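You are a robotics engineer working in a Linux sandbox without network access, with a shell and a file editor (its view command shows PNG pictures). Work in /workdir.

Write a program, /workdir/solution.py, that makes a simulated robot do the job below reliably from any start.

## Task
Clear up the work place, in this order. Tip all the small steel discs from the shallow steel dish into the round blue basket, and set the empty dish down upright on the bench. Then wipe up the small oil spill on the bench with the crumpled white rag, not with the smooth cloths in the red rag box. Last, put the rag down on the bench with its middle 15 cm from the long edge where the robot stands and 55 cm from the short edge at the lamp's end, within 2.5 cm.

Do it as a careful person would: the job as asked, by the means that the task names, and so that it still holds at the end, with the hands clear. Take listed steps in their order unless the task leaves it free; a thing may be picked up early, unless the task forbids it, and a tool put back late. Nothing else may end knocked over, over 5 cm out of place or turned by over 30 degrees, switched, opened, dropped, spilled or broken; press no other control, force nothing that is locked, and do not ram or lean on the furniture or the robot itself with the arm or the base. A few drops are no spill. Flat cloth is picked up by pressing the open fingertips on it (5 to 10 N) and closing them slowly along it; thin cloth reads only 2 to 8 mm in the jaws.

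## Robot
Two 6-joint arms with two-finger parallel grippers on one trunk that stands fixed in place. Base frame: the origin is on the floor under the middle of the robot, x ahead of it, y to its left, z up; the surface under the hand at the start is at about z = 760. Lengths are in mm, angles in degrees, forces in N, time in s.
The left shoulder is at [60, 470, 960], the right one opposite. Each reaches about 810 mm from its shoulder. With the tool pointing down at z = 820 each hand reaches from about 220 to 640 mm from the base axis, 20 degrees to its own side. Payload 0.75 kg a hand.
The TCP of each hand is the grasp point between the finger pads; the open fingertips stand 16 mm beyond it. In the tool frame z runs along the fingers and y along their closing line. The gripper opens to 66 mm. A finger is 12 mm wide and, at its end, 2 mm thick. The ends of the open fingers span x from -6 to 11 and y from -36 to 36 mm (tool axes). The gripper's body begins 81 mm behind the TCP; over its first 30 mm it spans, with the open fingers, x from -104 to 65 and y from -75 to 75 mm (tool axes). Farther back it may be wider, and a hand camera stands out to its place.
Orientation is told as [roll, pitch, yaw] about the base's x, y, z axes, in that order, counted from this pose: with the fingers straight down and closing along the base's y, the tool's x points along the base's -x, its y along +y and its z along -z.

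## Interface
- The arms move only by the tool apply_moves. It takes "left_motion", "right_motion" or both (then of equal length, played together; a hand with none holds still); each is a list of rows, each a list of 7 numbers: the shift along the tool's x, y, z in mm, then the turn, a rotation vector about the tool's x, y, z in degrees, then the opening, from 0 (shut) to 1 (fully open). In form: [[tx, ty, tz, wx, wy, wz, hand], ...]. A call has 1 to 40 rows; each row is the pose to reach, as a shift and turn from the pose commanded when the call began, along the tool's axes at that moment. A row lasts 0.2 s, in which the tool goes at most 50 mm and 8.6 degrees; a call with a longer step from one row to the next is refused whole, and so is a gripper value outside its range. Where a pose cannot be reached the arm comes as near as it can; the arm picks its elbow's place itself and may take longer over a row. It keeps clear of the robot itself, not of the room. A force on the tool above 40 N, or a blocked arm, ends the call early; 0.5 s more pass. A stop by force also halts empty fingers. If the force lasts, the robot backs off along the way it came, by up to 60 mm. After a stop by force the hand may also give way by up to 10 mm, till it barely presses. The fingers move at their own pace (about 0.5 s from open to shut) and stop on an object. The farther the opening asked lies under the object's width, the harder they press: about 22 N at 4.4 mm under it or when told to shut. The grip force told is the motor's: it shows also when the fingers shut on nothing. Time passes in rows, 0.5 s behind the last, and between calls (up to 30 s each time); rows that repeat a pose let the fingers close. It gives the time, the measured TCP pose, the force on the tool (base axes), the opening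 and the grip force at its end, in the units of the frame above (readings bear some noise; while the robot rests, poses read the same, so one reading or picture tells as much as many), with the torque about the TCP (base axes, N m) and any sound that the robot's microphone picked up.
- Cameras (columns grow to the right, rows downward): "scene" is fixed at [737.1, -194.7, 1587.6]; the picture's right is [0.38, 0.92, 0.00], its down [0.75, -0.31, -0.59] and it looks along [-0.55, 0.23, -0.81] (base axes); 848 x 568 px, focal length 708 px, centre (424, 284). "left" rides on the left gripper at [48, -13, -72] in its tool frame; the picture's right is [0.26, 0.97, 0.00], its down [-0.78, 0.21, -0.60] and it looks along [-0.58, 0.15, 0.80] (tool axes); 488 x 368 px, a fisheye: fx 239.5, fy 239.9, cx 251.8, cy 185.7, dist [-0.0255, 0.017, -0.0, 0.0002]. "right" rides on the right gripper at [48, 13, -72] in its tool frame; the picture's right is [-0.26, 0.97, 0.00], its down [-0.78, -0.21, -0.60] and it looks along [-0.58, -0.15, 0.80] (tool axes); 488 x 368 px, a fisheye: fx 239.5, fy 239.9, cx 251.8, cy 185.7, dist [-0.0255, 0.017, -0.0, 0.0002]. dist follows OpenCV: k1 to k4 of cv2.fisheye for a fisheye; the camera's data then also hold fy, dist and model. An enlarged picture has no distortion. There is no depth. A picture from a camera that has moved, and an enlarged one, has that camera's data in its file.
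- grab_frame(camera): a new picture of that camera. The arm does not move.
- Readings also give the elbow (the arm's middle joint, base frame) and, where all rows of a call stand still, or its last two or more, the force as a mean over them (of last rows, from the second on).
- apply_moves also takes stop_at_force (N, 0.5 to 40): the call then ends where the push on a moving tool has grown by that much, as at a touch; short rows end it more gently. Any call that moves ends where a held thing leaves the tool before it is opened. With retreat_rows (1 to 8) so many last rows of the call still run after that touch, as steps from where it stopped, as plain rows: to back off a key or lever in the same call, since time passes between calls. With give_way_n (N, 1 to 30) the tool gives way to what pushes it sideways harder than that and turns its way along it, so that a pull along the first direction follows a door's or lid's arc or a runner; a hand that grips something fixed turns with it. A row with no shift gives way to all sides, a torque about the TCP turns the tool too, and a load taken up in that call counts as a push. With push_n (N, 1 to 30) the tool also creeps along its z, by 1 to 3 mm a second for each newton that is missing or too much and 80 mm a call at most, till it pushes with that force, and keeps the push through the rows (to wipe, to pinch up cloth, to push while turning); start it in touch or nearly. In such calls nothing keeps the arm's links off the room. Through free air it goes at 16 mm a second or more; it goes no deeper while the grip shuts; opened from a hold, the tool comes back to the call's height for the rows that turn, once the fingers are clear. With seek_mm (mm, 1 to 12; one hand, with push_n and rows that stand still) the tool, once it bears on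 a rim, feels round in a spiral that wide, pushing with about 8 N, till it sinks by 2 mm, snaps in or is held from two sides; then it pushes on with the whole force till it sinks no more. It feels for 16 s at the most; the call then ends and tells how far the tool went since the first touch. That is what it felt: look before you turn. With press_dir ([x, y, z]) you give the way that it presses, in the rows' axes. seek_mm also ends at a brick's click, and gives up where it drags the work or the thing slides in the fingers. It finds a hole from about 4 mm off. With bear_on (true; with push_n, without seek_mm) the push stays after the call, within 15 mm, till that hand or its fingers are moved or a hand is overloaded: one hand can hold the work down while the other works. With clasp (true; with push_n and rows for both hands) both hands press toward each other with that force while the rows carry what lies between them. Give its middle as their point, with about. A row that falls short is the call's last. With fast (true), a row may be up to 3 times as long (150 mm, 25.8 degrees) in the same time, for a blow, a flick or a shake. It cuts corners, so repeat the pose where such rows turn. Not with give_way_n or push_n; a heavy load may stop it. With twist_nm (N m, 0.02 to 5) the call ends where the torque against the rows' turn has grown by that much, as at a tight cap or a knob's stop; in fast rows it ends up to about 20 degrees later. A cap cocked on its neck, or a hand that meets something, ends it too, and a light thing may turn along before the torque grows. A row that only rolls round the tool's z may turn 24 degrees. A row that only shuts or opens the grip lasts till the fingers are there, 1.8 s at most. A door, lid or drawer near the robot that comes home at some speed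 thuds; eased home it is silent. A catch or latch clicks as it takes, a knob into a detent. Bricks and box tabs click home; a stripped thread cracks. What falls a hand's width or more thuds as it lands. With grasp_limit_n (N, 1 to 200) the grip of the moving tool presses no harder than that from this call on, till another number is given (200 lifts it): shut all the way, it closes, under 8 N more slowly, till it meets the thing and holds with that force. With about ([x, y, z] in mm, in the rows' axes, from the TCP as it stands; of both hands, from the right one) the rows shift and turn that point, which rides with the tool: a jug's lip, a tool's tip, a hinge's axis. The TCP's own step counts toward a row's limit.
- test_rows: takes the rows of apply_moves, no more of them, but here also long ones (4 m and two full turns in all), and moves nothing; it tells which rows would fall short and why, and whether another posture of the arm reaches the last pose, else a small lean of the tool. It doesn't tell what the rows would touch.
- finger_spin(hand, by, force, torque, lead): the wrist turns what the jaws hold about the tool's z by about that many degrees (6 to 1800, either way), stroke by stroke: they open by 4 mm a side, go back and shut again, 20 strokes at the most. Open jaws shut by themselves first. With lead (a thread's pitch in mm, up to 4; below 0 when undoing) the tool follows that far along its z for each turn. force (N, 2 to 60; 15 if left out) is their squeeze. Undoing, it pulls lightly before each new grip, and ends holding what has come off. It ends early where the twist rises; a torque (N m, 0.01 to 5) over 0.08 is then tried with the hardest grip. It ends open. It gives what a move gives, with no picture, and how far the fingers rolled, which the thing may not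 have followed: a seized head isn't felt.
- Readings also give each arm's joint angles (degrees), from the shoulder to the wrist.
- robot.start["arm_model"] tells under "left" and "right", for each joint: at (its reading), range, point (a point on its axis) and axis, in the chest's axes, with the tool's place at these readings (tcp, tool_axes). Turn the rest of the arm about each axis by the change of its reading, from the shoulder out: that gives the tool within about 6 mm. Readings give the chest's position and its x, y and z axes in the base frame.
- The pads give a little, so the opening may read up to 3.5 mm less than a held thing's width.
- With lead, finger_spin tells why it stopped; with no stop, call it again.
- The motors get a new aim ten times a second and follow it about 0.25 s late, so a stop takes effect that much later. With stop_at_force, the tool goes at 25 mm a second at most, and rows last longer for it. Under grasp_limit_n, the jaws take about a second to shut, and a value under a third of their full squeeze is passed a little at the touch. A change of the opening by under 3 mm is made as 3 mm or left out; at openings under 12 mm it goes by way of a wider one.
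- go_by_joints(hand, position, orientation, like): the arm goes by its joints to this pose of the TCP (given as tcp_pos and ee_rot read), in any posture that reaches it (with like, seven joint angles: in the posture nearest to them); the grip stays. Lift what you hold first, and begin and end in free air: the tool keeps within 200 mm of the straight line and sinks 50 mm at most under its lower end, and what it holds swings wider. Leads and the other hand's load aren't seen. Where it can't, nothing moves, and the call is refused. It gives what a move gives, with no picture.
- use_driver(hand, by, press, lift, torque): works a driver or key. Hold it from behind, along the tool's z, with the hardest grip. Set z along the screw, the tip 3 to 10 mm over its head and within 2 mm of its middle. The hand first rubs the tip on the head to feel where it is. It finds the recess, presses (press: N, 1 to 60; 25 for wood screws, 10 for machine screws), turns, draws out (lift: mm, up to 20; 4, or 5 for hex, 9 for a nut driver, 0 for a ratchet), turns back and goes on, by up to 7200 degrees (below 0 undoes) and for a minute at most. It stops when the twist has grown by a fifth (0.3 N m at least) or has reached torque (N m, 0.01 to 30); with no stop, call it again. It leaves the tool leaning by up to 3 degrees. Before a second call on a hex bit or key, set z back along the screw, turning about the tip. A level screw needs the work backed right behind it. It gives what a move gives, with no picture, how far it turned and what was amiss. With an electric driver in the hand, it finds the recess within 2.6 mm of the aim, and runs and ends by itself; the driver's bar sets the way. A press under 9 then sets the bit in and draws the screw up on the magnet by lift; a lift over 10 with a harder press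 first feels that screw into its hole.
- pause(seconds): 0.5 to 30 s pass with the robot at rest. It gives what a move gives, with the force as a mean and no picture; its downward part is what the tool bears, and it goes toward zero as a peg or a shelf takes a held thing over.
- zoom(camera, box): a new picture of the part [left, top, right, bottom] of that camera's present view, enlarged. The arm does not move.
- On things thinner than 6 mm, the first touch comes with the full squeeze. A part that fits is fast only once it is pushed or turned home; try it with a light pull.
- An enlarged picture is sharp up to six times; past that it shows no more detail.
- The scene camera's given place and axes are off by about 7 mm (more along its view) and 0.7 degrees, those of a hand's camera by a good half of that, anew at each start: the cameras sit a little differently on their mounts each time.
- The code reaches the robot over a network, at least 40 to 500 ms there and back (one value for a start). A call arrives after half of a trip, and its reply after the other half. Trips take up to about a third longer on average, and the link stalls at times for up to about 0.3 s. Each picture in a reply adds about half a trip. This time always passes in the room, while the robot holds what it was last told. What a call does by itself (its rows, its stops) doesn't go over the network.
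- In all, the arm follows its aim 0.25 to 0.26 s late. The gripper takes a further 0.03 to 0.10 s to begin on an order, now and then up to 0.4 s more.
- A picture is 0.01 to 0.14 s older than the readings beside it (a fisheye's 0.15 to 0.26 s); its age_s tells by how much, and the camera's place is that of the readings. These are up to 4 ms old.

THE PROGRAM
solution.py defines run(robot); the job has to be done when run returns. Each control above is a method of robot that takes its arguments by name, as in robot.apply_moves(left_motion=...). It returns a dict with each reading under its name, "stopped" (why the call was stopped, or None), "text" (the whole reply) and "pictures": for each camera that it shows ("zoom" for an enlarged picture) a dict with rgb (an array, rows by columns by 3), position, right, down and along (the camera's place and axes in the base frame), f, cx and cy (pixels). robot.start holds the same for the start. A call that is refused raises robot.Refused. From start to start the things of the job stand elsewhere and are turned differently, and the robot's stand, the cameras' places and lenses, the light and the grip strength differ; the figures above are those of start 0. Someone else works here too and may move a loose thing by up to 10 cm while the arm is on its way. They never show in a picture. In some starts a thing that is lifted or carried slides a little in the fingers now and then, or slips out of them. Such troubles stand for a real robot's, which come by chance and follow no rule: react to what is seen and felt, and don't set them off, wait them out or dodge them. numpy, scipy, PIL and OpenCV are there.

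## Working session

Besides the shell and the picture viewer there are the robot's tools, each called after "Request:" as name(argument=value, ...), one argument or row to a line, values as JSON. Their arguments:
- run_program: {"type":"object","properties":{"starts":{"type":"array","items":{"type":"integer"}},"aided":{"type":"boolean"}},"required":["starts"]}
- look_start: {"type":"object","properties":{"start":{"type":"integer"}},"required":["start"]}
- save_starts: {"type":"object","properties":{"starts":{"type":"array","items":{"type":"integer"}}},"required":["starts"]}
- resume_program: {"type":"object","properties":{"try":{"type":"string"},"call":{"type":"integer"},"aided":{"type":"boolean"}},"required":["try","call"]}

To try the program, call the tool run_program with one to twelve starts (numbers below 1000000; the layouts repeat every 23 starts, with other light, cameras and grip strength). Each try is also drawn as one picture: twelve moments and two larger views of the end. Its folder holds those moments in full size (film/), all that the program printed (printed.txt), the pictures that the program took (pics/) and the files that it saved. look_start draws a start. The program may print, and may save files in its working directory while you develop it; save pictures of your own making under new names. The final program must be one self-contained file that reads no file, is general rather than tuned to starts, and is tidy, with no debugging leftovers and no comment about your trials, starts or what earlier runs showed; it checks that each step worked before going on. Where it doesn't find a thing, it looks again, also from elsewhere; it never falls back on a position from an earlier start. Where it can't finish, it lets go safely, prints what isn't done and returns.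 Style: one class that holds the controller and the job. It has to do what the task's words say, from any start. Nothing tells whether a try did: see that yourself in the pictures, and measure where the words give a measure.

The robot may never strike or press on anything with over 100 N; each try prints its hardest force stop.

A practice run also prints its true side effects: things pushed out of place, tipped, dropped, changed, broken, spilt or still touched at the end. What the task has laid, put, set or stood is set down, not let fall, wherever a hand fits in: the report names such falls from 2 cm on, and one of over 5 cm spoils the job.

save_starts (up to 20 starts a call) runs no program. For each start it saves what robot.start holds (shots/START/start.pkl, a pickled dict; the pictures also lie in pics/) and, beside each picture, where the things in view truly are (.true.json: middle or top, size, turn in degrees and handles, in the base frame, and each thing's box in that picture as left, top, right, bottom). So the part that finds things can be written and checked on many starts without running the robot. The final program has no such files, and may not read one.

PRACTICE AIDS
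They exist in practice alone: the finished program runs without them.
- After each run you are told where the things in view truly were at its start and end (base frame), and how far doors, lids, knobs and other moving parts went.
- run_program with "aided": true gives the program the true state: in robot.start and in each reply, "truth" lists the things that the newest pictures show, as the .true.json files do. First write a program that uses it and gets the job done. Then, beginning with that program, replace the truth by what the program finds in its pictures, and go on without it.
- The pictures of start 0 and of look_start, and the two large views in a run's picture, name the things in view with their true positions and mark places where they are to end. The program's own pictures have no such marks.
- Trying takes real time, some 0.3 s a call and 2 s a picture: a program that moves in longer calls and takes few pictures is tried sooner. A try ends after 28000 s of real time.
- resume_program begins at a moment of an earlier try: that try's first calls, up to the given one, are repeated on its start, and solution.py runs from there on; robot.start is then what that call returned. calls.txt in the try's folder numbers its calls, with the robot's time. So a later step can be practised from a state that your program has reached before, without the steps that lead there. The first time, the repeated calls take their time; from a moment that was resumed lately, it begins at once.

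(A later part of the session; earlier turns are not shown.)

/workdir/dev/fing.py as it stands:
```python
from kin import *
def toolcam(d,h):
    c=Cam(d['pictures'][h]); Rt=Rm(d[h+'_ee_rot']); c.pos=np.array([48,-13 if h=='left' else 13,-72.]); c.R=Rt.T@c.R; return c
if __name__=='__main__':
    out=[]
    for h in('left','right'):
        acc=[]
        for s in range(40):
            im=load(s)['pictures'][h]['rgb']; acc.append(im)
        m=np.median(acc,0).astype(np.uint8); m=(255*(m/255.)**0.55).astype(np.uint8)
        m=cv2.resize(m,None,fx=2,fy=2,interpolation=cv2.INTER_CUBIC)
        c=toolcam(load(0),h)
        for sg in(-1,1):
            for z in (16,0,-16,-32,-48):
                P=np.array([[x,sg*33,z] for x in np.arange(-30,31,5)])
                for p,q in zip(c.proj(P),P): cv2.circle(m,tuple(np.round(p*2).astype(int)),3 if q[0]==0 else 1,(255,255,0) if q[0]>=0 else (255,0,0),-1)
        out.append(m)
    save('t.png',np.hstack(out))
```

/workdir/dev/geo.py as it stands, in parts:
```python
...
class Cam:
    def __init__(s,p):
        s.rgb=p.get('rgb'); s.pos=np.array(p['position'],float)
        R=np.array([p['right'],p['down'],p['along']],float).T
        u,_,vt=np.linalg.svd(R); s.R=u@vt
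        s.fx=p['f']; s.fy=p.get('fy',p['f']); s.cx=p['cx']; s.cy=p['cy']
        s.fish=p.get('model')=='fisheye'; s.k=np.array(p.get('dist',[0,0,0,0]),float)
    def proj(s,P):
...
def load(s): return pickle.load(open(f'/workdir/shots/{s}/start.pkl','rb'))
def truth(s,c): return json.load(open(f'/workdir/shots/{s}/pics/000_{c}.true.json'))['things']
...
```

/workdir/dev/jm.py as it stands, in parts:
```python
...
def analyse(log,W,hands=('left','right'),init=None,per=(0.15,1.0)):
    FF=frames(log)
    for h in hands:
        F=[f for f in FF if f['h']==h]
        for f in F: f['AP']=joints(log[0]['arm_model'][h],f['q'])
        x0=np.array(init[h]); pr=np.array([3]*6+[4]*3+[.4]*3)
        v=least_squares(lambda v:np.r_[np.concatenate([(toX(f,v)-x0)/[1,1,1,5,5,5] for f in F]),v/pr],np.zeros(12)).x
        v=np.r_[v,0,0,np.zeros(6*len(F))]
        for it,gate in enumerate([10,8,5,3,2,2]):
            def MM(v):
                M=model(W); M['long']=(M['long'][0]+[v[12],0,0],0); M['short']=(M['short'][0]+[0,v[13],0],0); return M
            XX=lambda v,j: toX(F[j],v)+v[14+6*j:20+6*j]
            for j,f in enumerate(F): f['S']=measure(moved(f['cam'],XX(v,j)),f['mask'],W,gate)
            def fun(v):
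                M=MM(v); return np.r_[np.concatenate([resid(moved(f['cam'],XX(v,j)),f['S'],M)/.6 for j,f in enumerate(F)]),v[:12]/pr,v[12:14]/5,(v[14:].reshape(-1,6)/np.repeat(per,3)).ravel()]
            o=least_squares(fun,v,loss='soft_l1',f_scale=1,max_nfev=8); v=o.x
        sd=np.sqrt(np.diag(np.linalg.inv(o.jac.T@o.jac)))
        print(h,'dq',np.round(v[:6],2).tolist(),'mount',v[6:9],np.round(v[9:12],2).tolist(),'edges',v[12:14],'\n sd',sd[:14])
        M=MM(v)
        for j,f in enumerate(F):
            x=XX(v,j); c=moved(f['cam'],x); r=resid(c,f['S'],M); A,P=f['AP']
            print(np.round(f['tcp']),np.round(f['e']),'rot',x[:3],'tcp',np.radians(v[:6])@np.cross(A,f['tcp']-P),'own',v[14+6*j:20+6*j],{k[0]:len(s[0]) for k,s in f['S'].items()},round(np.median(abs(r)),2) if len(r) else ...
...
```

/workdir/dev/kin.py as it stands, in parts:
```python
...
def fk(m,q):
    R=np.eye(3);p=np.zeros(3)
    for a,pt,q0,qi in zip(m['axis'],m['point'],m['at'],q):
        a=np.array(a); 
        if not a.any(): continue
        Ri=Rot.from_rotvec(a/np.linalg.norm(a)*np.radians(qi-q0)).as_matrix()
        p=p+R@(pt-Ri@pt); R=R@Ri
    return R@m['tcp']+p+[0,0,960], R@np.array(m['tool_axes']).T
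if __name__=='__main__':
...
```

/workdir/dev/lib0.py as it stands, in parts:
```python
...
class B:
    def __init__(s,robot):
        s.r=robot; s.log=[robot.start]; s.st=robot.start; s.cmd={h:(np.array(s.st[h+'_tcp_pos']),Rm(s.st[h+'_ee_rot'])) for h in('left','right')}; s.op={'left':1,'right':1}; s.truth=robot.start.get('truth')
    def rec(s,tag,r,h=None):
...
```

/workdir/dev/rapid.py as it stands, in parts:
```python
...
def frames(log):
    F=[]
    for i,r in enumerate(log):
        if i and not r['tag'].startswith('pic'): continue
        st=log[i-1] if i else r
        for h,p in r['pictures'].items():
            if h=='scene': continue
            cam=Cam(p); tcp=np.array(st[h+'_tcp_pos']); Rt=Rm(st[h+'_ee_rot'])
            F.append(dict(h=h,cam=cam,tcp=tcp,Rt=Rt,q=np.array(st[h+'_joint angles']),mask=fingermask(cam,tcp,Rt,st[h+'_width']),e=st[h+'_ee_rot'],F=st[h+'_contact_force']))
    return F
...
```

View /workdir/dev/t.png

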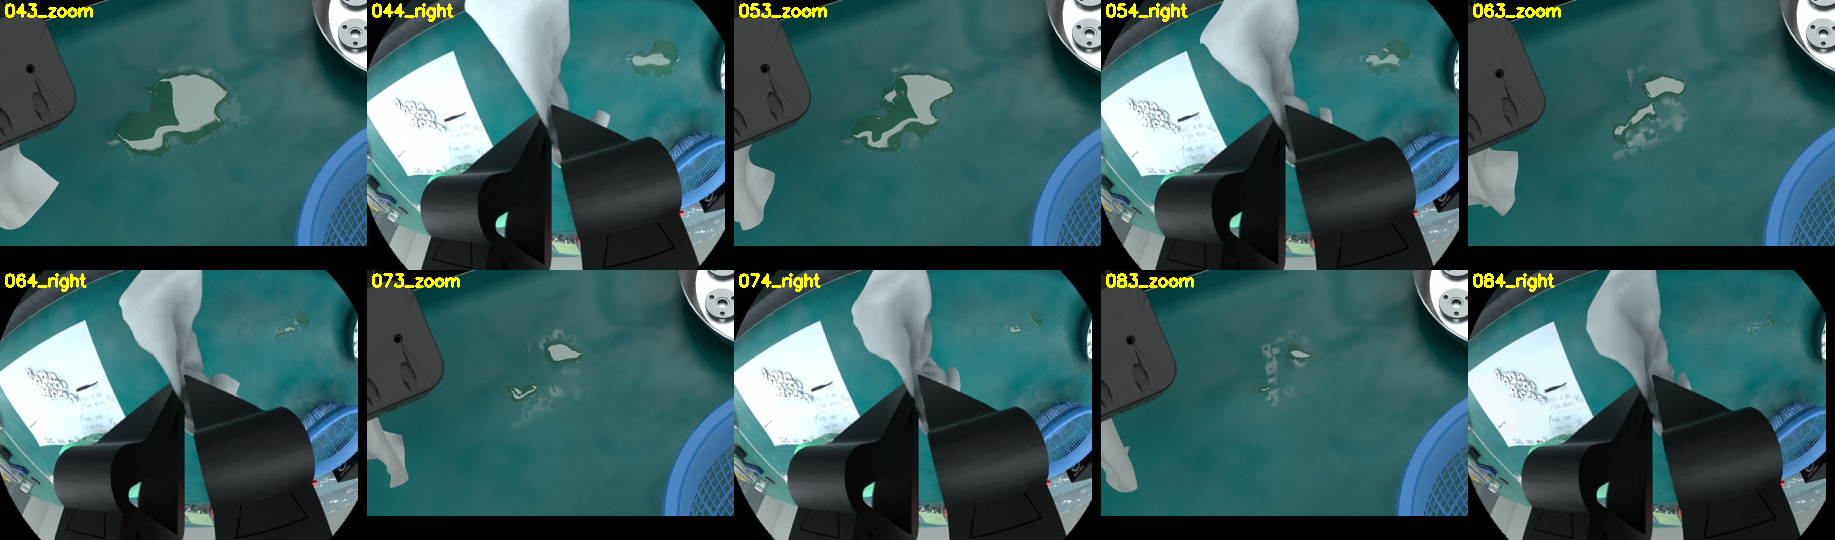

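```bash
cd /workdir/dev && cat > tips.py <<'E'
from fing import *
from scipy.optimize import least_squares
np.set_printoptions(precision=2,suppress=True,linewidth=200)
def corner(rgb,guess,d):
    g=cv2.GaussianBlur(rgb.max(2).astype(np.float32),(0,0),0.7)
    u,v=np.round(guess).astype(int); r=32
    p=cv2.resize(g[v-r:v+r,u-r:u+r],None,fx=4,fy=4,interpolation=cv2.INTER_LINEAR)
    lo=np.percentile(p,10); hi=np.percentile(p,60)
    m=(p<lo+0.4*(hi-lo)).astype(np.uint8); m=cv2.morphologyEx(m,cv2.MORPH_OPEN,cv2.getStructuringElement(cv2.MORPH_ELLIPSE,(9,9)))
    n,l,st,_=cv2.connectedComponentsWithStats(m); k=1+st[1:,4].argmax()
    vv,uu=np.nonzero(l==k); s=uu*d[0]+vv*d[1]; i=s>s.max()-1.5
    return np.array([uu[i].mean()+.5,vv[i].mean()+.5])/4+[u-r,v-r]
A={}
for h in('left','right'):
    for sg in(-1,1):
        L=[]
        for s in range(40):
            d=load(s); c=toolcam(d,h); P=np.array([7,sg*34,16.]); g=c.proj(P); t=c.proj(P+[1,0,1.0])-g; t/=np.linalg.norm(t)
            L.append(corner(c.rgb,g,t))
        L=np.array(L); A[h,sg]=L; print(h,sg,g,t,np.median(L,0),L.mean(0),L.std(0))
C={h:toolcam(load(0),h) for h in('left','right')}
def f(v):
    r=[]
    for i,h in enumerate(('left','right')):
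        for s in range(40):
            m=v[3+(i*40+s)*3:][:3]
            for sg in(-1,1): r+=list(C[h].proj(v[:3]*[1,sg,1]-m)-A[h,sg][s])
            r+=list(m/4*.7)
    return np.array(r)
o=least_squares(f,np.r_[7,34,16,np.zeros(240)],loss='soft_l1'); print(o.x[:3]); M=o.x[3:].reshape(2,40,3); print(M.mean(1),M.std(1)); print(M[:,0]); R=o.fun.reshape(80,7)[:,:4]; print(R.std(0),abs(R).max(0),R.mean(0))
print(M[0,23],M[1,23])
E
python3 tips.py
```

```text
left -1 [175.62 123.79] [ 0.29 -0.96] [176.44 122.08] [175.1  122.23] [5.57 6.33]
left 1 [330.67 160.6 ] [ 0.1 -1. ] [330.12 158.54] [329.23 159.17] [5.81 5.63]
right -1 [172.89 160.65] [-0.1 -1. ] [172.41 159.67] [173.77 159.71] [5.84 6.23]
right 1 [327.89 123.62] [-0.29 -0.96] [329.03 123.16] [328.28 121.87] [8.06 7.47]
[12.45 29.55  5.22]
[[ 0.05  2.24 -0.13]
 [-0.23 -2.06  0.08]] [[2.73 1.73 3.61]
 [2.71 2.43 4.54]]
[[ 0.32  1.63 -4.28]
 [ 0.8  -2.2   2.73]]
[0.11 0.71 0.1  0.67] [0.44 4.82 0.32 4.14] [-0.05 -0.2   0.04  0.18]
[-1.85  4.23  0.93] [-3.15 -3.07  3.89]
```

```bash
cd /workdir/dev && cat > core.py <<'E'
"""Clear up the work place: tip the discs into the basket, wipe up the oil, lay the rag down.

The arms' readings are off by some degrees, so every picture also refines a filter that holds
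the joint offsets, the camera mounts and the places of the bench's edges, the basket and the
dish. All poses below are true poses in that map; they become commands only when an arm moves.
Lengths are in mm, angles in degrees.
"""
from types import SimpleNamespace

import cv2
import numpy as np
from scipy.ndimage import map_coordinates
from scipy.spatial.transform import Rotation

UP = np.array([0.0, 0.0, 1.0])
FINGERS_DOWN = np.diag([-1.0, 1.0, -1.0])
FULL_OPENING = 66.0
TIP_LENGTH = 16.0                       # fingertips beyond the TCP
TIP_CORNER = np.array([7.3, 34.0, 16.0])  # corner of an open fingertip, as the hand camera sees it
JOINTS = [0, 1, 3, 4, 5, 6]             # the readings that belong to real joints

BENCH_Z = 760.0
RIMS = {"dish": (55.0, BENCH_Z + 23.0), "basket": (82.0, BENCH_Z + 62.0)}  # radius, height

# Layout of the filter's state. Each arm has joint offsets, a camera mount error and some play.
ARM_STATE = {"left": 0, "right": 18}
OFFSETS, MOUNT, PLAY = np.arange(6), np.arange(6, 12), np.arange(12, 18)
MAP_STATE = {"long": [36], "short": [37], "basket": [39, 40], "dish": [41, 42]}
SKEW = 38
PLAY_SPREAD = np.array([2.0, 2.0, 2.5, 0.3, 0.3, 0.2])
ARM_SPREAD = np.r_[1.2, 2.0, 2.5, 2.5, 3.5, 3.5, 3.5, 3.5, 5.0, 0.3, 0.3, 0.3, PLAY_SPREAD]
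UNKNOWN = 300.0


def turn(degrees):
    """Rotation matrix of a rotation vector."""
    return cv2.Rodrigues(np.radians(np.asarray(degrees, float)))[0]


def turn_of(axes):
    """Rotation vector of a rotation matrix."""
    return Rotation.from_matrix(axes).as_rotvec(degrees=True)


def frame(axes, origin):
    pose = np.eye(4)
    pose[:3, :3], pose[:3, 3] = axes, origin
    return pose


def place(pose, points):
    """Points given in the frame `pose`, told in the base frame."""
    return np.asarray(points, float) @ pose[:3, :3].T + pose[:3, 3]


def shifted(pose, by):
    return frame(pose[:3, :3], pose[:3, 3] + by)


def unit(vectors):
    return vectors / (np.linalg.norm(vectors, axis=-1, keepdims=True) + 1e-12)


def heading(degrees):
    return np.array([np.cos(np.radians(degrees)), np.sin(np.radians(degrees)), 0.0])


def tool_at(xy, z, yaw=0.0, pitch=0.0):
    """Pose of a tool that points down, leant back by `pitch` and then turned by `yaw`."""
    return frame(turn(UP * yaw) @ turn([0, pitch, 0]) @ FINGERS_DOWN, [xy[0], xy[1], z])


def between(first, last, step, step_turn):
    """Evenly spaced poses that lead from `first` to `last`."""
    way, swing = last[:3, 3] - first[:3, 3], turn_of(last[:3, :3] @ first[:3, :3].T)
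    count = int(np.ceil(max(np.linalg.norm(way) / step, np.linalg.norm(swing) / step_turn, 1)))
    return [frame(turn(swing * t) @ first[:3, :3], first[:3, 3] + way * t)
            for t in np.arange(1, count + 1) / count]


def lens_angle(angle, dist):
    square = angle * angle
    return angle * (1 + square * (dist[0] + square * (dist[1] + square * (dist[2] + square * dist[3]))))


def project(view, points):
    """Pixels at which a picture shows these points."""
    local = (np.asarray(points, float) - view.pose[:3, 3]) @ view.pose[:3, :3]
    if view.dist is None:
        flat = local[..., :2] / np.maximum(local[..., 2:], 1e-3)
    else:
        aside = np.linalg.norm(local[..., :2], axis=-1, keepdims=True) + 1e-9
        flat = local[..., :2] / aside * lens_angle(np.arctan2(aside, local[..., 2:]), view.dist)
    return flat * view.focal + view.centre


def sight_lines(view, pixels):
    """Directions of these pixels in the camera's own axes."""
    flat = (np.asarray(pixels, float) - view.centre) / view.focal
    if view.dist is None:
        return unit(np.concatenate([flat, np.ones_like(flat[..., :1])], -1))
    bent = np.linalg.norm(flat, axis=-1, keepdims=True) + 1e-9
    angle = bent
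    for _ in range(4):
        angle = angle * bent / lens_angle(angle, view.dist)
    return np.concatenate([flat / bent * np.sin(angle), np.cos(angle)], -1)


def on_level(camera, lines, z):
    """Where sight lines meet the level z; those that pass over it land far away."""
    rays = lines @ camera[:3, :3].T
    return camera[:2, 3] + rays[..., :2] * (camera[2, 3] - z) / np.maximum(-rays[..., 2:], 1e-3)


def edge_points(view, channel, z, least):
    """Sub-pixel edges of a channel, laid on the level z, with the direction in which it rises."""
    smooth = cv2.GaussianBlur(channel, (0, 0), 1.0)
    slope = np.dstack([cv2.Sobel(smooth, -1, 1, 0), cv2.Sobel(smooth, -1, 0, 1)]) / 8
    size = np.linalg.norm(slope, axis=2)
    rows, cols = np.nonzero((size > least) & ~view.hidden)
    pixels, across, here = np.c_[cols, rows], unit(slope[rows, cols]), size[rows, cols]
    back, ahead = (map_coordinates(size, (pixels + s * across).T[::-1], order=1) for s in (-1, 1))
    peak = (here >= back) & (here > ahead)
    offset = 0.5 * (back - ahead)[peak] / (back - 2 * here + ahead)[peak]
    across = across[peak]
    pixels = pixels[peak] + 0.5 + offset[:, None] * across
    lines = sight_lines(view, pixels)
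    points = on_level(view.pose, lines, z)
    step, along = (on_level(view.pose, sight_lines(view, pixels + d), z) - points
                   for d in (across, across[:, ::-1] * [-1, 1]))
    normals = unit(along[:, ::-1] * [-1, 1])
    grain = np.sum(step * normals, 1)
    steep = lines @ view.pose[2, :3] < -0.35
    return SimpleNamespace(lines=lines[steep], points=points[steep], grain=np.abs(grain)[steep],
                           normals=(normals * np.sign(grain)[:, None])[steep], z=z)


def some_of(edges, chosen, most=30):
    index = np.flatnonzero(chosen)
    index = index[np.argsort(np.arctan2(*(edges.points[index] - edges.points[index].mean(0) + 1e-3).T))]
    index = index[np.linspace(0, len(index) - 1, min(most, len(index))).astype(int)]
    return SimpleNamespace(lines=edges.lines[index], points=edges.points[index],
                           grain=edges.grain[index], z=edges.z)


def circles(edges, radius):
    """Circles of about this radius whose edges rise inward: (share of the round seen, centre, edges)."""
    votes = edges.points + radius * edges.normals
    counts, xs, ys = np.histogram2d(*votes.T, bins=[np.arange(100, 900, 4), np.arange(-700, 900, 4)],
                                    weights=np.minimum(edges.grain, 3))
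    counts = cv2.GaussianBlur(counts, (0, 0), 1.2)
    found = []
    for _ in range(5):
        row, col = np.unravel_index(counts.argmax(), counts.shape)
        cv2.circle(counts, (int(col), int(row)), 10, 0, -1)
        centre, size = np.array([xs[row], ys[col]]) + 2.0, radius
        for gate in (9, 6, 4, 2.5, 2, 2):
            inward = unit(centre - edges.points)
            off = np.linalg.norm(centre - edges.points, axis=1) - size
            on = (np.abs(off) < gate) & (np.sum(inward * edges.normals, 1) > 0.96)
            system = np.r_[np.c_[-inward[on], np.ones(on.sum())], np.eye(3) * 0.3]
            change = np.linalg.lstsq(system, np.r_[off[on], 0, 0, 0.3 * (radius - size)], rcond=None)[0]
            centre, size = centre + change[:2], size + change[2]
        sectors, members = np.unique(np.degrees(np.arctan2(*inward[on].T)) // 10, return_counts=True)
        share = np.sum(members * np.median(edges.grain[on]) > 0.08 * radius) / 36 if on.any() else 0
        if share > 0.3 and abs(size / radius - 1) < 0.08:
            found.append((share, centre, some_of(edges, on)))
    return sorted(found, key=lambda circle: -circle[0])


def border(edges, inward, top):
    """The straight edge that has all of the bench's `top` on its side `inward` (an angle), or None."""
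    facing = edges.normals @ heading(inward)[:2] > 0.95
    best, most = None, 30
    for angle in inward + np.arange(-9, 9.1, 0.5):
        normal = heading(angle)[:2]
        depth = edges.points @ normal
        near = facing & (np.abs(depth - np.percentile(top @ normal, 0.1)) < 20)
        for level in np.unique(np.round(depth[near] / 2) * 2):
            on = near & (np.abs(depth - level) < 1 + 0.5 * edges.grain)
            if on.sum() > most and np.ptp(edges.points[on] @ heading(angle + 90)[:2]) > 120:
                best, most = on, on.sum()
    return None if best is None else some_of(edges, best)


def colours(rgb):
    """Masks of the bench's green, the basket's blue and of white or grey."""
    red, green, blue = cv2.GaussianBlur(rgb.astype(np.float32), (0, 0), 0.8).transpose(2, 0, 1)
    return SimpleNamespace(
        bench=(green - red > 0.2 * green + 8) & (np.abs(blue - green) < 0.45 * (green - red)),
        blue=(blue - green > 0.17 * blue + 5) & (blue - red > 0.3 * blue),
        white=(red > 80) & (np.abs(green - red) < 0.19 * green) & (np.abs(blue - green) < 0.2 * green))


class Unfinished(Exception):
    """A step of the job cannot be done."""


class ClearUp:
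    def __init__(self, robot):
        self.robot = robot
        self.reading = robot.start
        self.model = robot.start["arm_model"]
        self.chest = np.array(robot.start["chest position"], float)
        self.aim = {hand: self.read_pose(hand) for hand in ARM_STATE}
        self.opening = {hand: 1.0 for hand in ARM_STATE}
        self.last_look = dict(self.aim)
        self.mount_known = set()
        self.mapped = set()
        self.state = np.zeros(43)
        self.cover = np.diag(np.r_[ARM_SPREAD, ARM_SPREAD, UNKNOWN, UNKNOWN, 3.0, [UNKNOWN] * 4] ** 2)
        for hand in ARM_STATE:
            self.assume_small_tip_error(hand)

    # Kinematics

    def read_pose(self, hand):
        axes = Rotation.from_euler("xyz", self.reading[hand + "_ee_rot"], degrees=True).as_matrix()
        return frame(axes @ FINGERS_DOWN, self.reading[hand + "_tcp_pos"])

    def read_joints(self, hand):
        return np.array(self.reading[hand + "_joint angles"], float)[JOINTS]

    def forward(self, hand, joints):
        """The tool's pose at these joint angles, and its change for a degree of each joint."""
        model, pose = self.model[hand], frame(np.eye(3), self.chest)
        axes, points = [], []
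        for index, angle in zip(JOINTS, joints):
            axis, point = unit(np.array(model["axis"][index])), np.array(model["point"][index])
            axes.append(pose[:3, :3] @ axis)
            points.append(place(pose, point))
            swing = turn(axis * (angle - model["at"][index]))
            pose = pose @ frame(swing, point - swing @ point)
        pose = pose @ frame(turn(turn_of(np.transpose(model["tool_axes"]))), model["tcp"])
        return pose, np.c_[np.radians(np.cross(axes, pose[:3, 3] - np.array(points))), axes].T

    def inverse(self, hand, target, joints=None):
        """Joint angles near `joints` (or with the elbow up) that reach a pose, or None."""
        if joints is None:
            reach = target[:3, 3] - self.shoulder(hand)
            side = -1 if hand == "left" else 1
            waist = side * np.degrees(np.arctan2(reach[1], reach[0]))
            yaw = np.degrees(np.arctan2(-target[0, 1], target[1, 1]))
            joints = np.array([waist, 15, 95, 0, 70, (waist - side * yaw + 180) % 360 - 180])
        for _ in range(40):
            pose, jacobian = self.forward(hand, joints)
            miss = np.r_[target[:3, 3] - pose[:3, 3], turn_of(target[:3, :3] @ pose[:3, :3].T)]
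            if np.abs(miss).max() < 0.1:
                low, high = np.array(self.model[hand]["range"])[JOINTS].T
                return joints if np.all((joints > low + 6) & (joints < high - 6)) and joints[2] > 22 else None
            change = np.linalg.solve(jacobian.T @ jacobian + 0.002 * np.eye(6), jacobian.T @ miss)
            joints = joints + change * min(1, 20 / np.abs(change).max())
        return None

    def shoulder(self, hand):
        return self.chest + self.model[hand]["point"][1]

    def true_pose(self, hand, joints, read, state):
        """Where the tool truly is when it reads `read` at these joint angles."""
        arm = state[ARM_STATE[hand]:]
        pose = self.forward(hand, joints + arm[OFFSETS])[0] @ np.linalg.inv(self.forward(hand, joints)[0]) @ read
        return frame(turn(arm[PLAY][3:]) @ pose[:3, :3], pose[:3, 3] + arm[PLAY][:3])

    def tool(self, hand):
        return self.true_pose(hand, self.read_joints(hand), self.read_pose(hand), self.state)

    def joints_for(self, hand, pose, near=None):
        """The joint readings at which the tool truly has this pose, or None."""
        arm = self.state[ARM_STATE[hand]:]
        bare = frame(turn(-arm[PLAY][3:]) @ pose[:3, :3], pose[:3, 3] - arm[PLAY][:3])
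        joints = self.inverse(hand, bare, None if near is None else near + arm[OFFSETS])
        return None if joints is None else joints - arm[OFFSETS]

    def joint_path(self, hand, poses, near):
        """Joint readings along a row of close poses, or None where the arm cannot follow smoothly."""
        path = []
        for pose in poses:
            joints = self.joints_for(hand, pose, near)
            if joints is None or (path and np.abs(joints - near).max() > 25):
                return None
            path.append(joints)
            near = joints
        return path

    # The filter

    def assume_small_tip_error(self, hand):
        """The joints' offsets turn the tool by degrees but shift it by only some millimetres."""
        side = 1 if hand == "left" else -1
        jacobian = self.forward(hand, self.inverse(hand, tool_at((380, 150 * side), BENCH_Z + 150)))[1]
        index = ARM_STATE[hand] + OFFSETS
        self.fuse(lambda state: jacobian[:3] @ state[index] / 7.0, index)

    def fuse(self, misfit, index, gate=np.inf):
        """Update the state by a misfit (in standard deviations) unless it surprises by over `gate`."""
        state, cover = self.state.copy(), self.cover
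        for _ in range(3):
            miss, jacobian = misfit(state), np.zeros((len(misfit(state)), len(state)))
            for i in index:
                jacobian[:, i] = (misfit(state + 0.01 * np.eye(len(state))[i]) - miss) / 0.01
            news = jacobian @ (state - self.state) - miss
            spread = jacobian @ cover @ jacobian.T + np.eye(len(miss))
            gain = np.linalg.solve(spread, jacobian @ cover).T
            state = self.state + gain @ news
        if news @ np.linalg.solve(spread, news) > gate:
            return False
        cover = cover - gain @ spread @ gain.T
        self.state, self.cover = state, (cover + cover.T) / 2
        return True

    def forget(self, name):
        index = MAP_STATE[name]
        self.cover[index, :] = self.cover[:, index] = 0
        self.cover[index, index] = UNKNOWN ** 2
        self.mapped.discard(name)

    def where(self, name):
        return self.state[MAP_STATE[name]].copy()

    def inside(self, name, points, state=None):
        """How far points lie inside an edge of the bench or a rim."""
        state = self.state if state is None else state
        if name in RIMS:
            return RIMS[name][0] - np.linalg.norm(points - state[MAP_STATE[name]], axis=-1)
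        inward = heading(state[SKEW] + (0 if name == "long" else -90))[:2]
        return points @ inward - state[MAP_STATE[name][0]]

    def camera_pose(self, view, state):
        mount = state[ARM_STATE[view.hand] + MOUNT]
        mounted = frame(turn(mount[3:]) @ view.mounted[:3, :3], view.mounted[:3, 3] + mount[:3])
        return self.true_pose(view.hand, view.joints, view.read, state) @ mounted

    def fuse_edges(self, view, name, edges):
        """Refine the map and the arm's errors by one thing's edges. A rim may have been moved."""
        def misfit(state):
            points = on_level(self.camera_pose(view, state), edges.lines, edges.z)
            return self.inside(name, points, state) / edges.grain

        index = np.r_[ARM_STATE[view.hand] + np.arange(18), MAP_STATE[name], SKEW]
        if name in self.mapped and not self.fuse(misfit, index, gate=30):
            if name not in RIMS:
                return False
            self.forget(name)
        if name not in self.mapped:
            if name in RIMS:
                self.state[MAP_STATE[name]] = edges.centre
            else:
                self.state[MAP_STATE[name]] += self.inside(name, edges.points).mean()
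            if not self.fuse(misfit, index, gate=30):
                return False
            self.mapped.add(name)
        view.pose = self.camera_pose(view, self.state)
        return True

    def fuse_fingertips(self, view):
        """Find the camera's place on the hand from the corners of the open fingertips."""
        corners, seen = TIP_CORNER * [[1, -1, 1], [1, 1, 1]], []
        tool = self.tool(view.hand)
        light = cv2.GaussianBlur(view.rgb.max(2).astype(np.float32), (0, 0), 0.7)
        for corner in corners:
            guess, beyond = project(view, place(tool, [corner, corner + [1, 0, 1]]))
            left, top = np.round(guess).astype(int) - 32
            patch = cv2.resize(light[top:top + 64, left:left + 64], None, fx=4, fy=4)
            dark, bright = np.percentile(patch, [8, 60])
            finger = cv2.morphologyEx((patch < dark + 0.4 * (bright - dark)).astype(np.uint8), cv2.MORPH_OPEN,
                                      cv2.getStructuringElement(cv2.MORPH_ELLIPSE, (9, 9)))
            count, labels, stats, _ = cv2.connectedComponentsWithStats(finger)
            if count < 2 or bright - dark < 35:
                return
            pixels = np.argwhere(labels == 1 + stats[1:, cv2.CC_STAT_AREA].argmax())[:, ::-1]
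            out = pixels @ unit(beyond - guess)
            seen.append((pixels[out > out.max() - 1.5].mean(0) + 0.5) / 4 + [left, top])

        def misfit(state):
            camera = SimpleNamespace(**{**vars(view), "pose": self.camera_pose(view, state)})
            tips = place(self.true_pose(view.hand, view.joints, view.read, state), corners)
            return (project(camera, tips) - seen).ravel()

        if self.fuse(misfit, ARM_STATE[view.hand] + MOUNT, gate=20):
            self.mount_known.add(view.hand)
            view.pose = self.camera_pose(view, self.state)

    # Seeing

    def view_of(self, hand, picture):
        """A hand camera's picture with its true pose and the mask of what the hand hides."""
        read = self.read_pose(hand)
        given = frame(turn(turn_of(np.c_[picture["right"], picture["down"], picture["along"]])), picture["position"])
        view = SimpleNamespace(
            hand=hand, rgb=picture["rgb"], joints=self.read_joints(hand), read=read, seen=set(),
            mounted=np.linalg.inv(read) @ given, centre=np.array([picture["cx"], picture["cy"]]),
            focal=np.array([picture["f"], picture.get("fy", picture["f"])]),
            dist=picture["dist"] if picture.get("model") == "fisheye" else None)
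        view.pose = self.camera_pose(view, self.state)
        if hand not in self.mount_known and view.dist is not None and self.opening[hand] == 1:
            self.fuse_fingertips(view)
        hidden = np.zeros(view.rgb.shape[:2], np.uint8)
        half = self.reading[hand + "_width"] / 2
        for side in (-1, 1):
            finger = [[x, side * (half + y), z] for low, high, thick, z in
                      ((-5, 9, 4, 18), (-18, 33, 35, -42), (-25, 30, 45, -62)) for x in (low, high) for y in (-1, thick)]
            outline = project(view, place(self.tool(hand), finger)).clip(-1e4, 1e4)
            cv2.fillConvexPoly(hidden, cv2.convexHull(outline.astype(np.int32)), 1)
        margin = 9 if hand in self.mount_known else 35
        view.hidden = cv2.dilate(hidden, np.ones((margin, margin), np.uint8), borderValue=1) > 0
        if view.dist is not None:
            rows, cols = np.indices(hidden.shape)
            view.hidden |= (np.hypot(cols - view.centre[0], rows - view.centre[1]) > 245) | (rows > 0.9 * len(rows))
        view.colours = colours(view.rgb)
        return view

    def register(self, view, names):
        """Find these things in a picture and refine the map, and with it the picture's pose."""
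        now, before = view.read, self.last_look[view.hand]
        moved = np.linalg.norm(now[:3, 3] - before[:3, 3]) + 3 * np.linalg.norm(turn_of(now[:3, :3] @ before[:3, :3].T))
        keep, index = np.exp(-0.02 - moved / 400), ARM_STATE[view.hand] + PLAY
        self.last_look[view.hand] = now
        self.state[index] *= keep
        self.cover[index, :] *= keep
        self.cover[:, index] *= keep
        self.cover[index, index] += (1 - keep ** 2) * PLAY_SPREAD ** 2
        view.pose = self.camera_pose(view, self.state)
        for name in names:
            edges = self.find_rim(view, name) if name in RIMS else self.find_border(view, name)
            if edges is not None and self.fuse_edges(view, name, edges):
                view.seen.add(name)

    def find_border(self, view, name):
        red, green, _ = view.rgb.astype(np.float32).transpose(2, 0, 1)
        plain = cv2.erode((view.colours.bench & ~view.hidden).astype(np.uint8), np.ones((3, 3), np.uint8))
        lines = sight_lines(view, np.argwhere(plain)[::5, ::-1] + 0.5)
        top = on_level(view.pose, lines[lines @ view.pose[2, :3] < -0.3], BENCH_Z)
        if len(top) < 500:
            return None
        return border(edge_points(view, green - red, BENCH_Z, 5), 0 if name == "long" else -90, top)

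    def find_rim(self, view, name):
        radius, z = RIMS[name]
        red, green, blue = view.rgb.astype(np.float32).transpose(2, 0, 1)
        edges = edge_points(view, red - green if name == "dish" else blue - green, z, 4)
        for share, centre, rim in circles(edges, radius):
            inner = self.sample(view, view.colours.white if name == "dish" else view.colours.blue,
                                [[*(centre + radius * part * heading(a)[:2]), z]
                                 for a in range(0, 360, 10) for part in ((0.3, 0.6) if name == "dish" else (0.95,))])
            shown = self.sample(view, view.hidden, [[*(centre + radius * heading(a)[:2]), z] for a in range(0, 360, 10)])
            if len(inner) > 8 and inner.mean() > 0.5 and share > 0.6 * len(shown) / 36:
                rim.centre = centre
                return rim
        return None

    @staticmethod
    def sample(view, image, points):
        """An image's values at those of the points that the picture shows."""
        cols, rows = np.floor(project(view, points)).T
        shown = (rows >= 0) & (rows < image.shape[0]) & (cols >= 0) & (cols < image.shape[1])
        rows, cols = rows[shown].astype(int), cols[shown].astype(int)
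        return image[rows, cols][~view.hidden[rows, cols]]
E
cat > t_core.py <<'E'
import sys,time
from core import *
from geo import load,truth,save
np.set_printoptions(precision=1,suppress=True,linewidth=200)
E=[];M=[]
for s in range(40):
    d=load(s); j=ClearUp(SimpleNamespace(start=d)); t=time.time()
    T={x['name']:np.array(x['centre'][:2]) for c in('scene','left','right') for x in truth(s,c) if 'centre' in x}
    off=T['blue basket']-[445,40]; out=f'{s:2d}'
    for h in('left','right'):
        v=j.view_of(h,d['pictures'][h]); j.register(v,['basket','dish','long']+(['short'] if h=='left' else [])); out+=f' {h[0]}:{"".join(sorted(n[0] for n in v.seen)):4s}'
    M.append([j.state[6:9],j.state[24:27]])
    print(out,len(j.mount_known),'bask',j.where('basket')-T['blue basket'],'dish',j.where('dish')-T['steel sample dish'],'goal in',j.inside('long',off+[345,270]).round(1),j.inside('short',off+[345,270]).round(1),'skew',j.state[SKEW].round(1),round(time.time()-t,1))
M=np.array(M); print(M.mean(0),M.std(0))
E
python3 t_core.py
```

```text
 0 l:bdls r:bdl  2 bask [-9.3 -9.1] dish [ -9.  -10.5] goal in 152.6 519.4 skew 0.1 0.5
 1 l:bdls r:bdl  2 bask [1.1 3.4] dish [ 0.6 -0.3] goal in 143.5 561.9 skew 1.0 0.5
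 2 l:dl   r:bdl  2 bask [ -1.4 -10.2] dish [ 1.3 -9. ] goal in 139.3 -274.8 skew -0.8 0.4
 3 l:bdls r:bdl  2 bask [-5.8 -0.3] dish [-4.7 -0.5] goal in 147.9 557.5 skew 0.1 0.5
 4 l:bdls r:bdl  2 bask [-7.   1.7] dish [-7.7 -1.8] goal in 150.5 547.6 skew 0.7 0.5
 5 l:bdls r:bdl  2 bask [-2.  -7.1] dish [-0.2 -7.3] goal in 142.6 525.0 skew -0.7 0.5
 6 l:bdls r:bdl  2 bask [-0.7 -1.1] dish [ 0.7 -2.6] goal in 141.4 550.3 skew -0.3 0.5
 7 l:bdls r:bdl  2 bask [-10.   -2.8] dish [-6.3 -2.5] goal in 147.6 530.3 skew -0.8 0.5
 8 l:bdls r:dl   2 bask [-3.2 -0.2] dish [-0.9  1.1] goal in 141.8 546.8 skew -0.7 0.5
 9 l:bdl  r:bdl  2 bask [-4.4 -3.3] dish [-4.4 -5.8] goal in 147.3 -318.1 skew 0.3 0.4
10 l:bdls r:dl   2 bask [ 1.5 -0.6] dish [ 2.2 -9.9] goal in 139.4 548.8 skew 0.0 0.5
11 l:bdls r:bdl  2 bask [-1.2 -2.7] dish [2.5 0.1] goal in 137.5 541.2 skew -1.2 0.5
12 l:dl   r:bdl  2 bask [ -8.  -17.6] dish [ -2.  -18.6] goal in 142.7 -275.9 skew -0.8 0.4
13 l:dls  r:dl   2 bask [-445.  -40.] dish [-2.9 -1.4] goal in 147.3 533.9 skew 0.4 0.4
14 l:bdls r:dl   2 bask [ 0.5 -2.4] dish [ 1.3 -4. ] goal in 140.8 546.7 skew 0.2 0.4
15 l:bdl  r:l    2 bask [-5.1  8.2] dish [-11.    2.4] goal in 152.9 -253.6 skew 2.4 0.4
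16 l:bdl  r:bdl  2 bask [-8.5 -9.4] dish [-10.8 -16.4] goal in 157.9 -260.3 skew 1.6 0.5
17 l:bdls r:bdl  2 bask [-0.7  0.6] dish [1.3 0.3] goal in 139.8 542.5 skew -0.3 0.5
18 l:bdl  r:bl   2 bask [-16.1   6.7] dish [-11.9   6.8] goal in 154.8 -273.2 skew -0.4 0.4
19 l:bdls r:bdl  2 bask [ -8.4 -10.5] dish [ -6.4 -11. ] goal in 148.8 508.0 skew -0.1 0.5
20 l:bdls r:bdl  2 bask [-1.2 -3.4] dish [ 0.9 -3.3] goal in 140.9 540.9 skew -0.3 0.5
21 l:bdls r:bdl  2 bask [-3.6 -7.1] dish [-1.8 -8. ] goal in 143.8 528.9 skew -0.6 0.5
22 l:bdl  r:bdl  2 bask [ -2.5 -10.8] dish [  2.2 -10.4] goal in 138.2 -278.0 skew -1.3 0.5
23 l:dls  r:bdl  2 bask [ -9.4 -14.8] dish [ -8.1 -14.9] goal in 148.4 499.7 skew -0.7 0.5
24 l:bdls r:bdl  2 bask [-1.5  0.4] dish [-1.9 -3.2] goal in 146.0 547.8 skew 0.9 0.5
25 l:bdls r:bdl  2 bask [-4.  -1.9] dish [-2.  -2.2] goal in 144.2 549.4 skew -0.1 0.5
26 l:bdls r:bdl  2 bask [-9.9  2.5] dish [-9.4  0.4] goal in 154.0 559.0 skew 0.6 0.5
27 l:bdls r:dl   2 bask [ 0.3 -0.4] dish [-2.6 -4.8] goal in 145.5 552.2 skew 1.6 0.5
28 l:bdls r:bdl  2 bask [-4.  -5.2] dish [ 0.3 -3.4] goal in 140.8 538.4 skew -1.1 0.5
29 l:bdl  r:bdl  2 bask [-2.1 -5.9] dish [-1.5 -7.1] goal in 143.7 -271.7 skew -0.3 0.5
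30 l:bdls r:dl   2 bask [-2.7  1.9] dish [-0.7  0.6] goal in 142.5 549.2 skew -0.2 0.4
31 l:bdls r:bdl  2 bask [-7.4 -4.4] dish [-2.7 -1.3] goal in 141.9 534.4 skew -1.8 0.5
32 l:bdls r:bdl  2 bask [ -2.2 -10.8] dish [ -1.6 -14. ] goal in 143.5 507.2 skew -0.2 0.5
33 l:bdls r:dl   1 bask [1.  0.1] dish [  1.7 -14.8] goal in 141.4 550.6 skew 0.3 0.5
34 l:bdls r:bdl  2 bask [-3.4 -7.3] dish [ 1.4 -3.3] goal in 137.3 529.0 skew -1.8 0.5
35 l:dl   r:bl   1 bask [-12.9 -32. ] dish [ -2.6 -14.9] goal in 144.0 -273.1 skew -0.4 0.4
36 l:bdls r:bdl  2 bask [-13.9  -1.7] dish [-12.   -0.5] goal in 154.2 538.1 skew -0.3 0.5
37 l:bdls r:dl   2 bask [-0.  -1.3] dish [ 1.2 -3.7] goal in 139.2 547.0 skew 0.3 0.4
38 l:bdl  r:dl   2 bask [-0.1  4.9] dish [-4.9  0.9] goal in 148.6 -254.7 skew 2.2 0.4
39 l:bdls r:bdl  2 bask [-4.1 -9.1] dish [ -3.5 -11.2] goal in 147.2 526.0 skew 0.4 0.5
[[-0.1  0.4 -1.4]
 [ 0.1 -0.3  0.8]] [[3.  2.  4. ]
 [2.8 2.4 3.7]]
```

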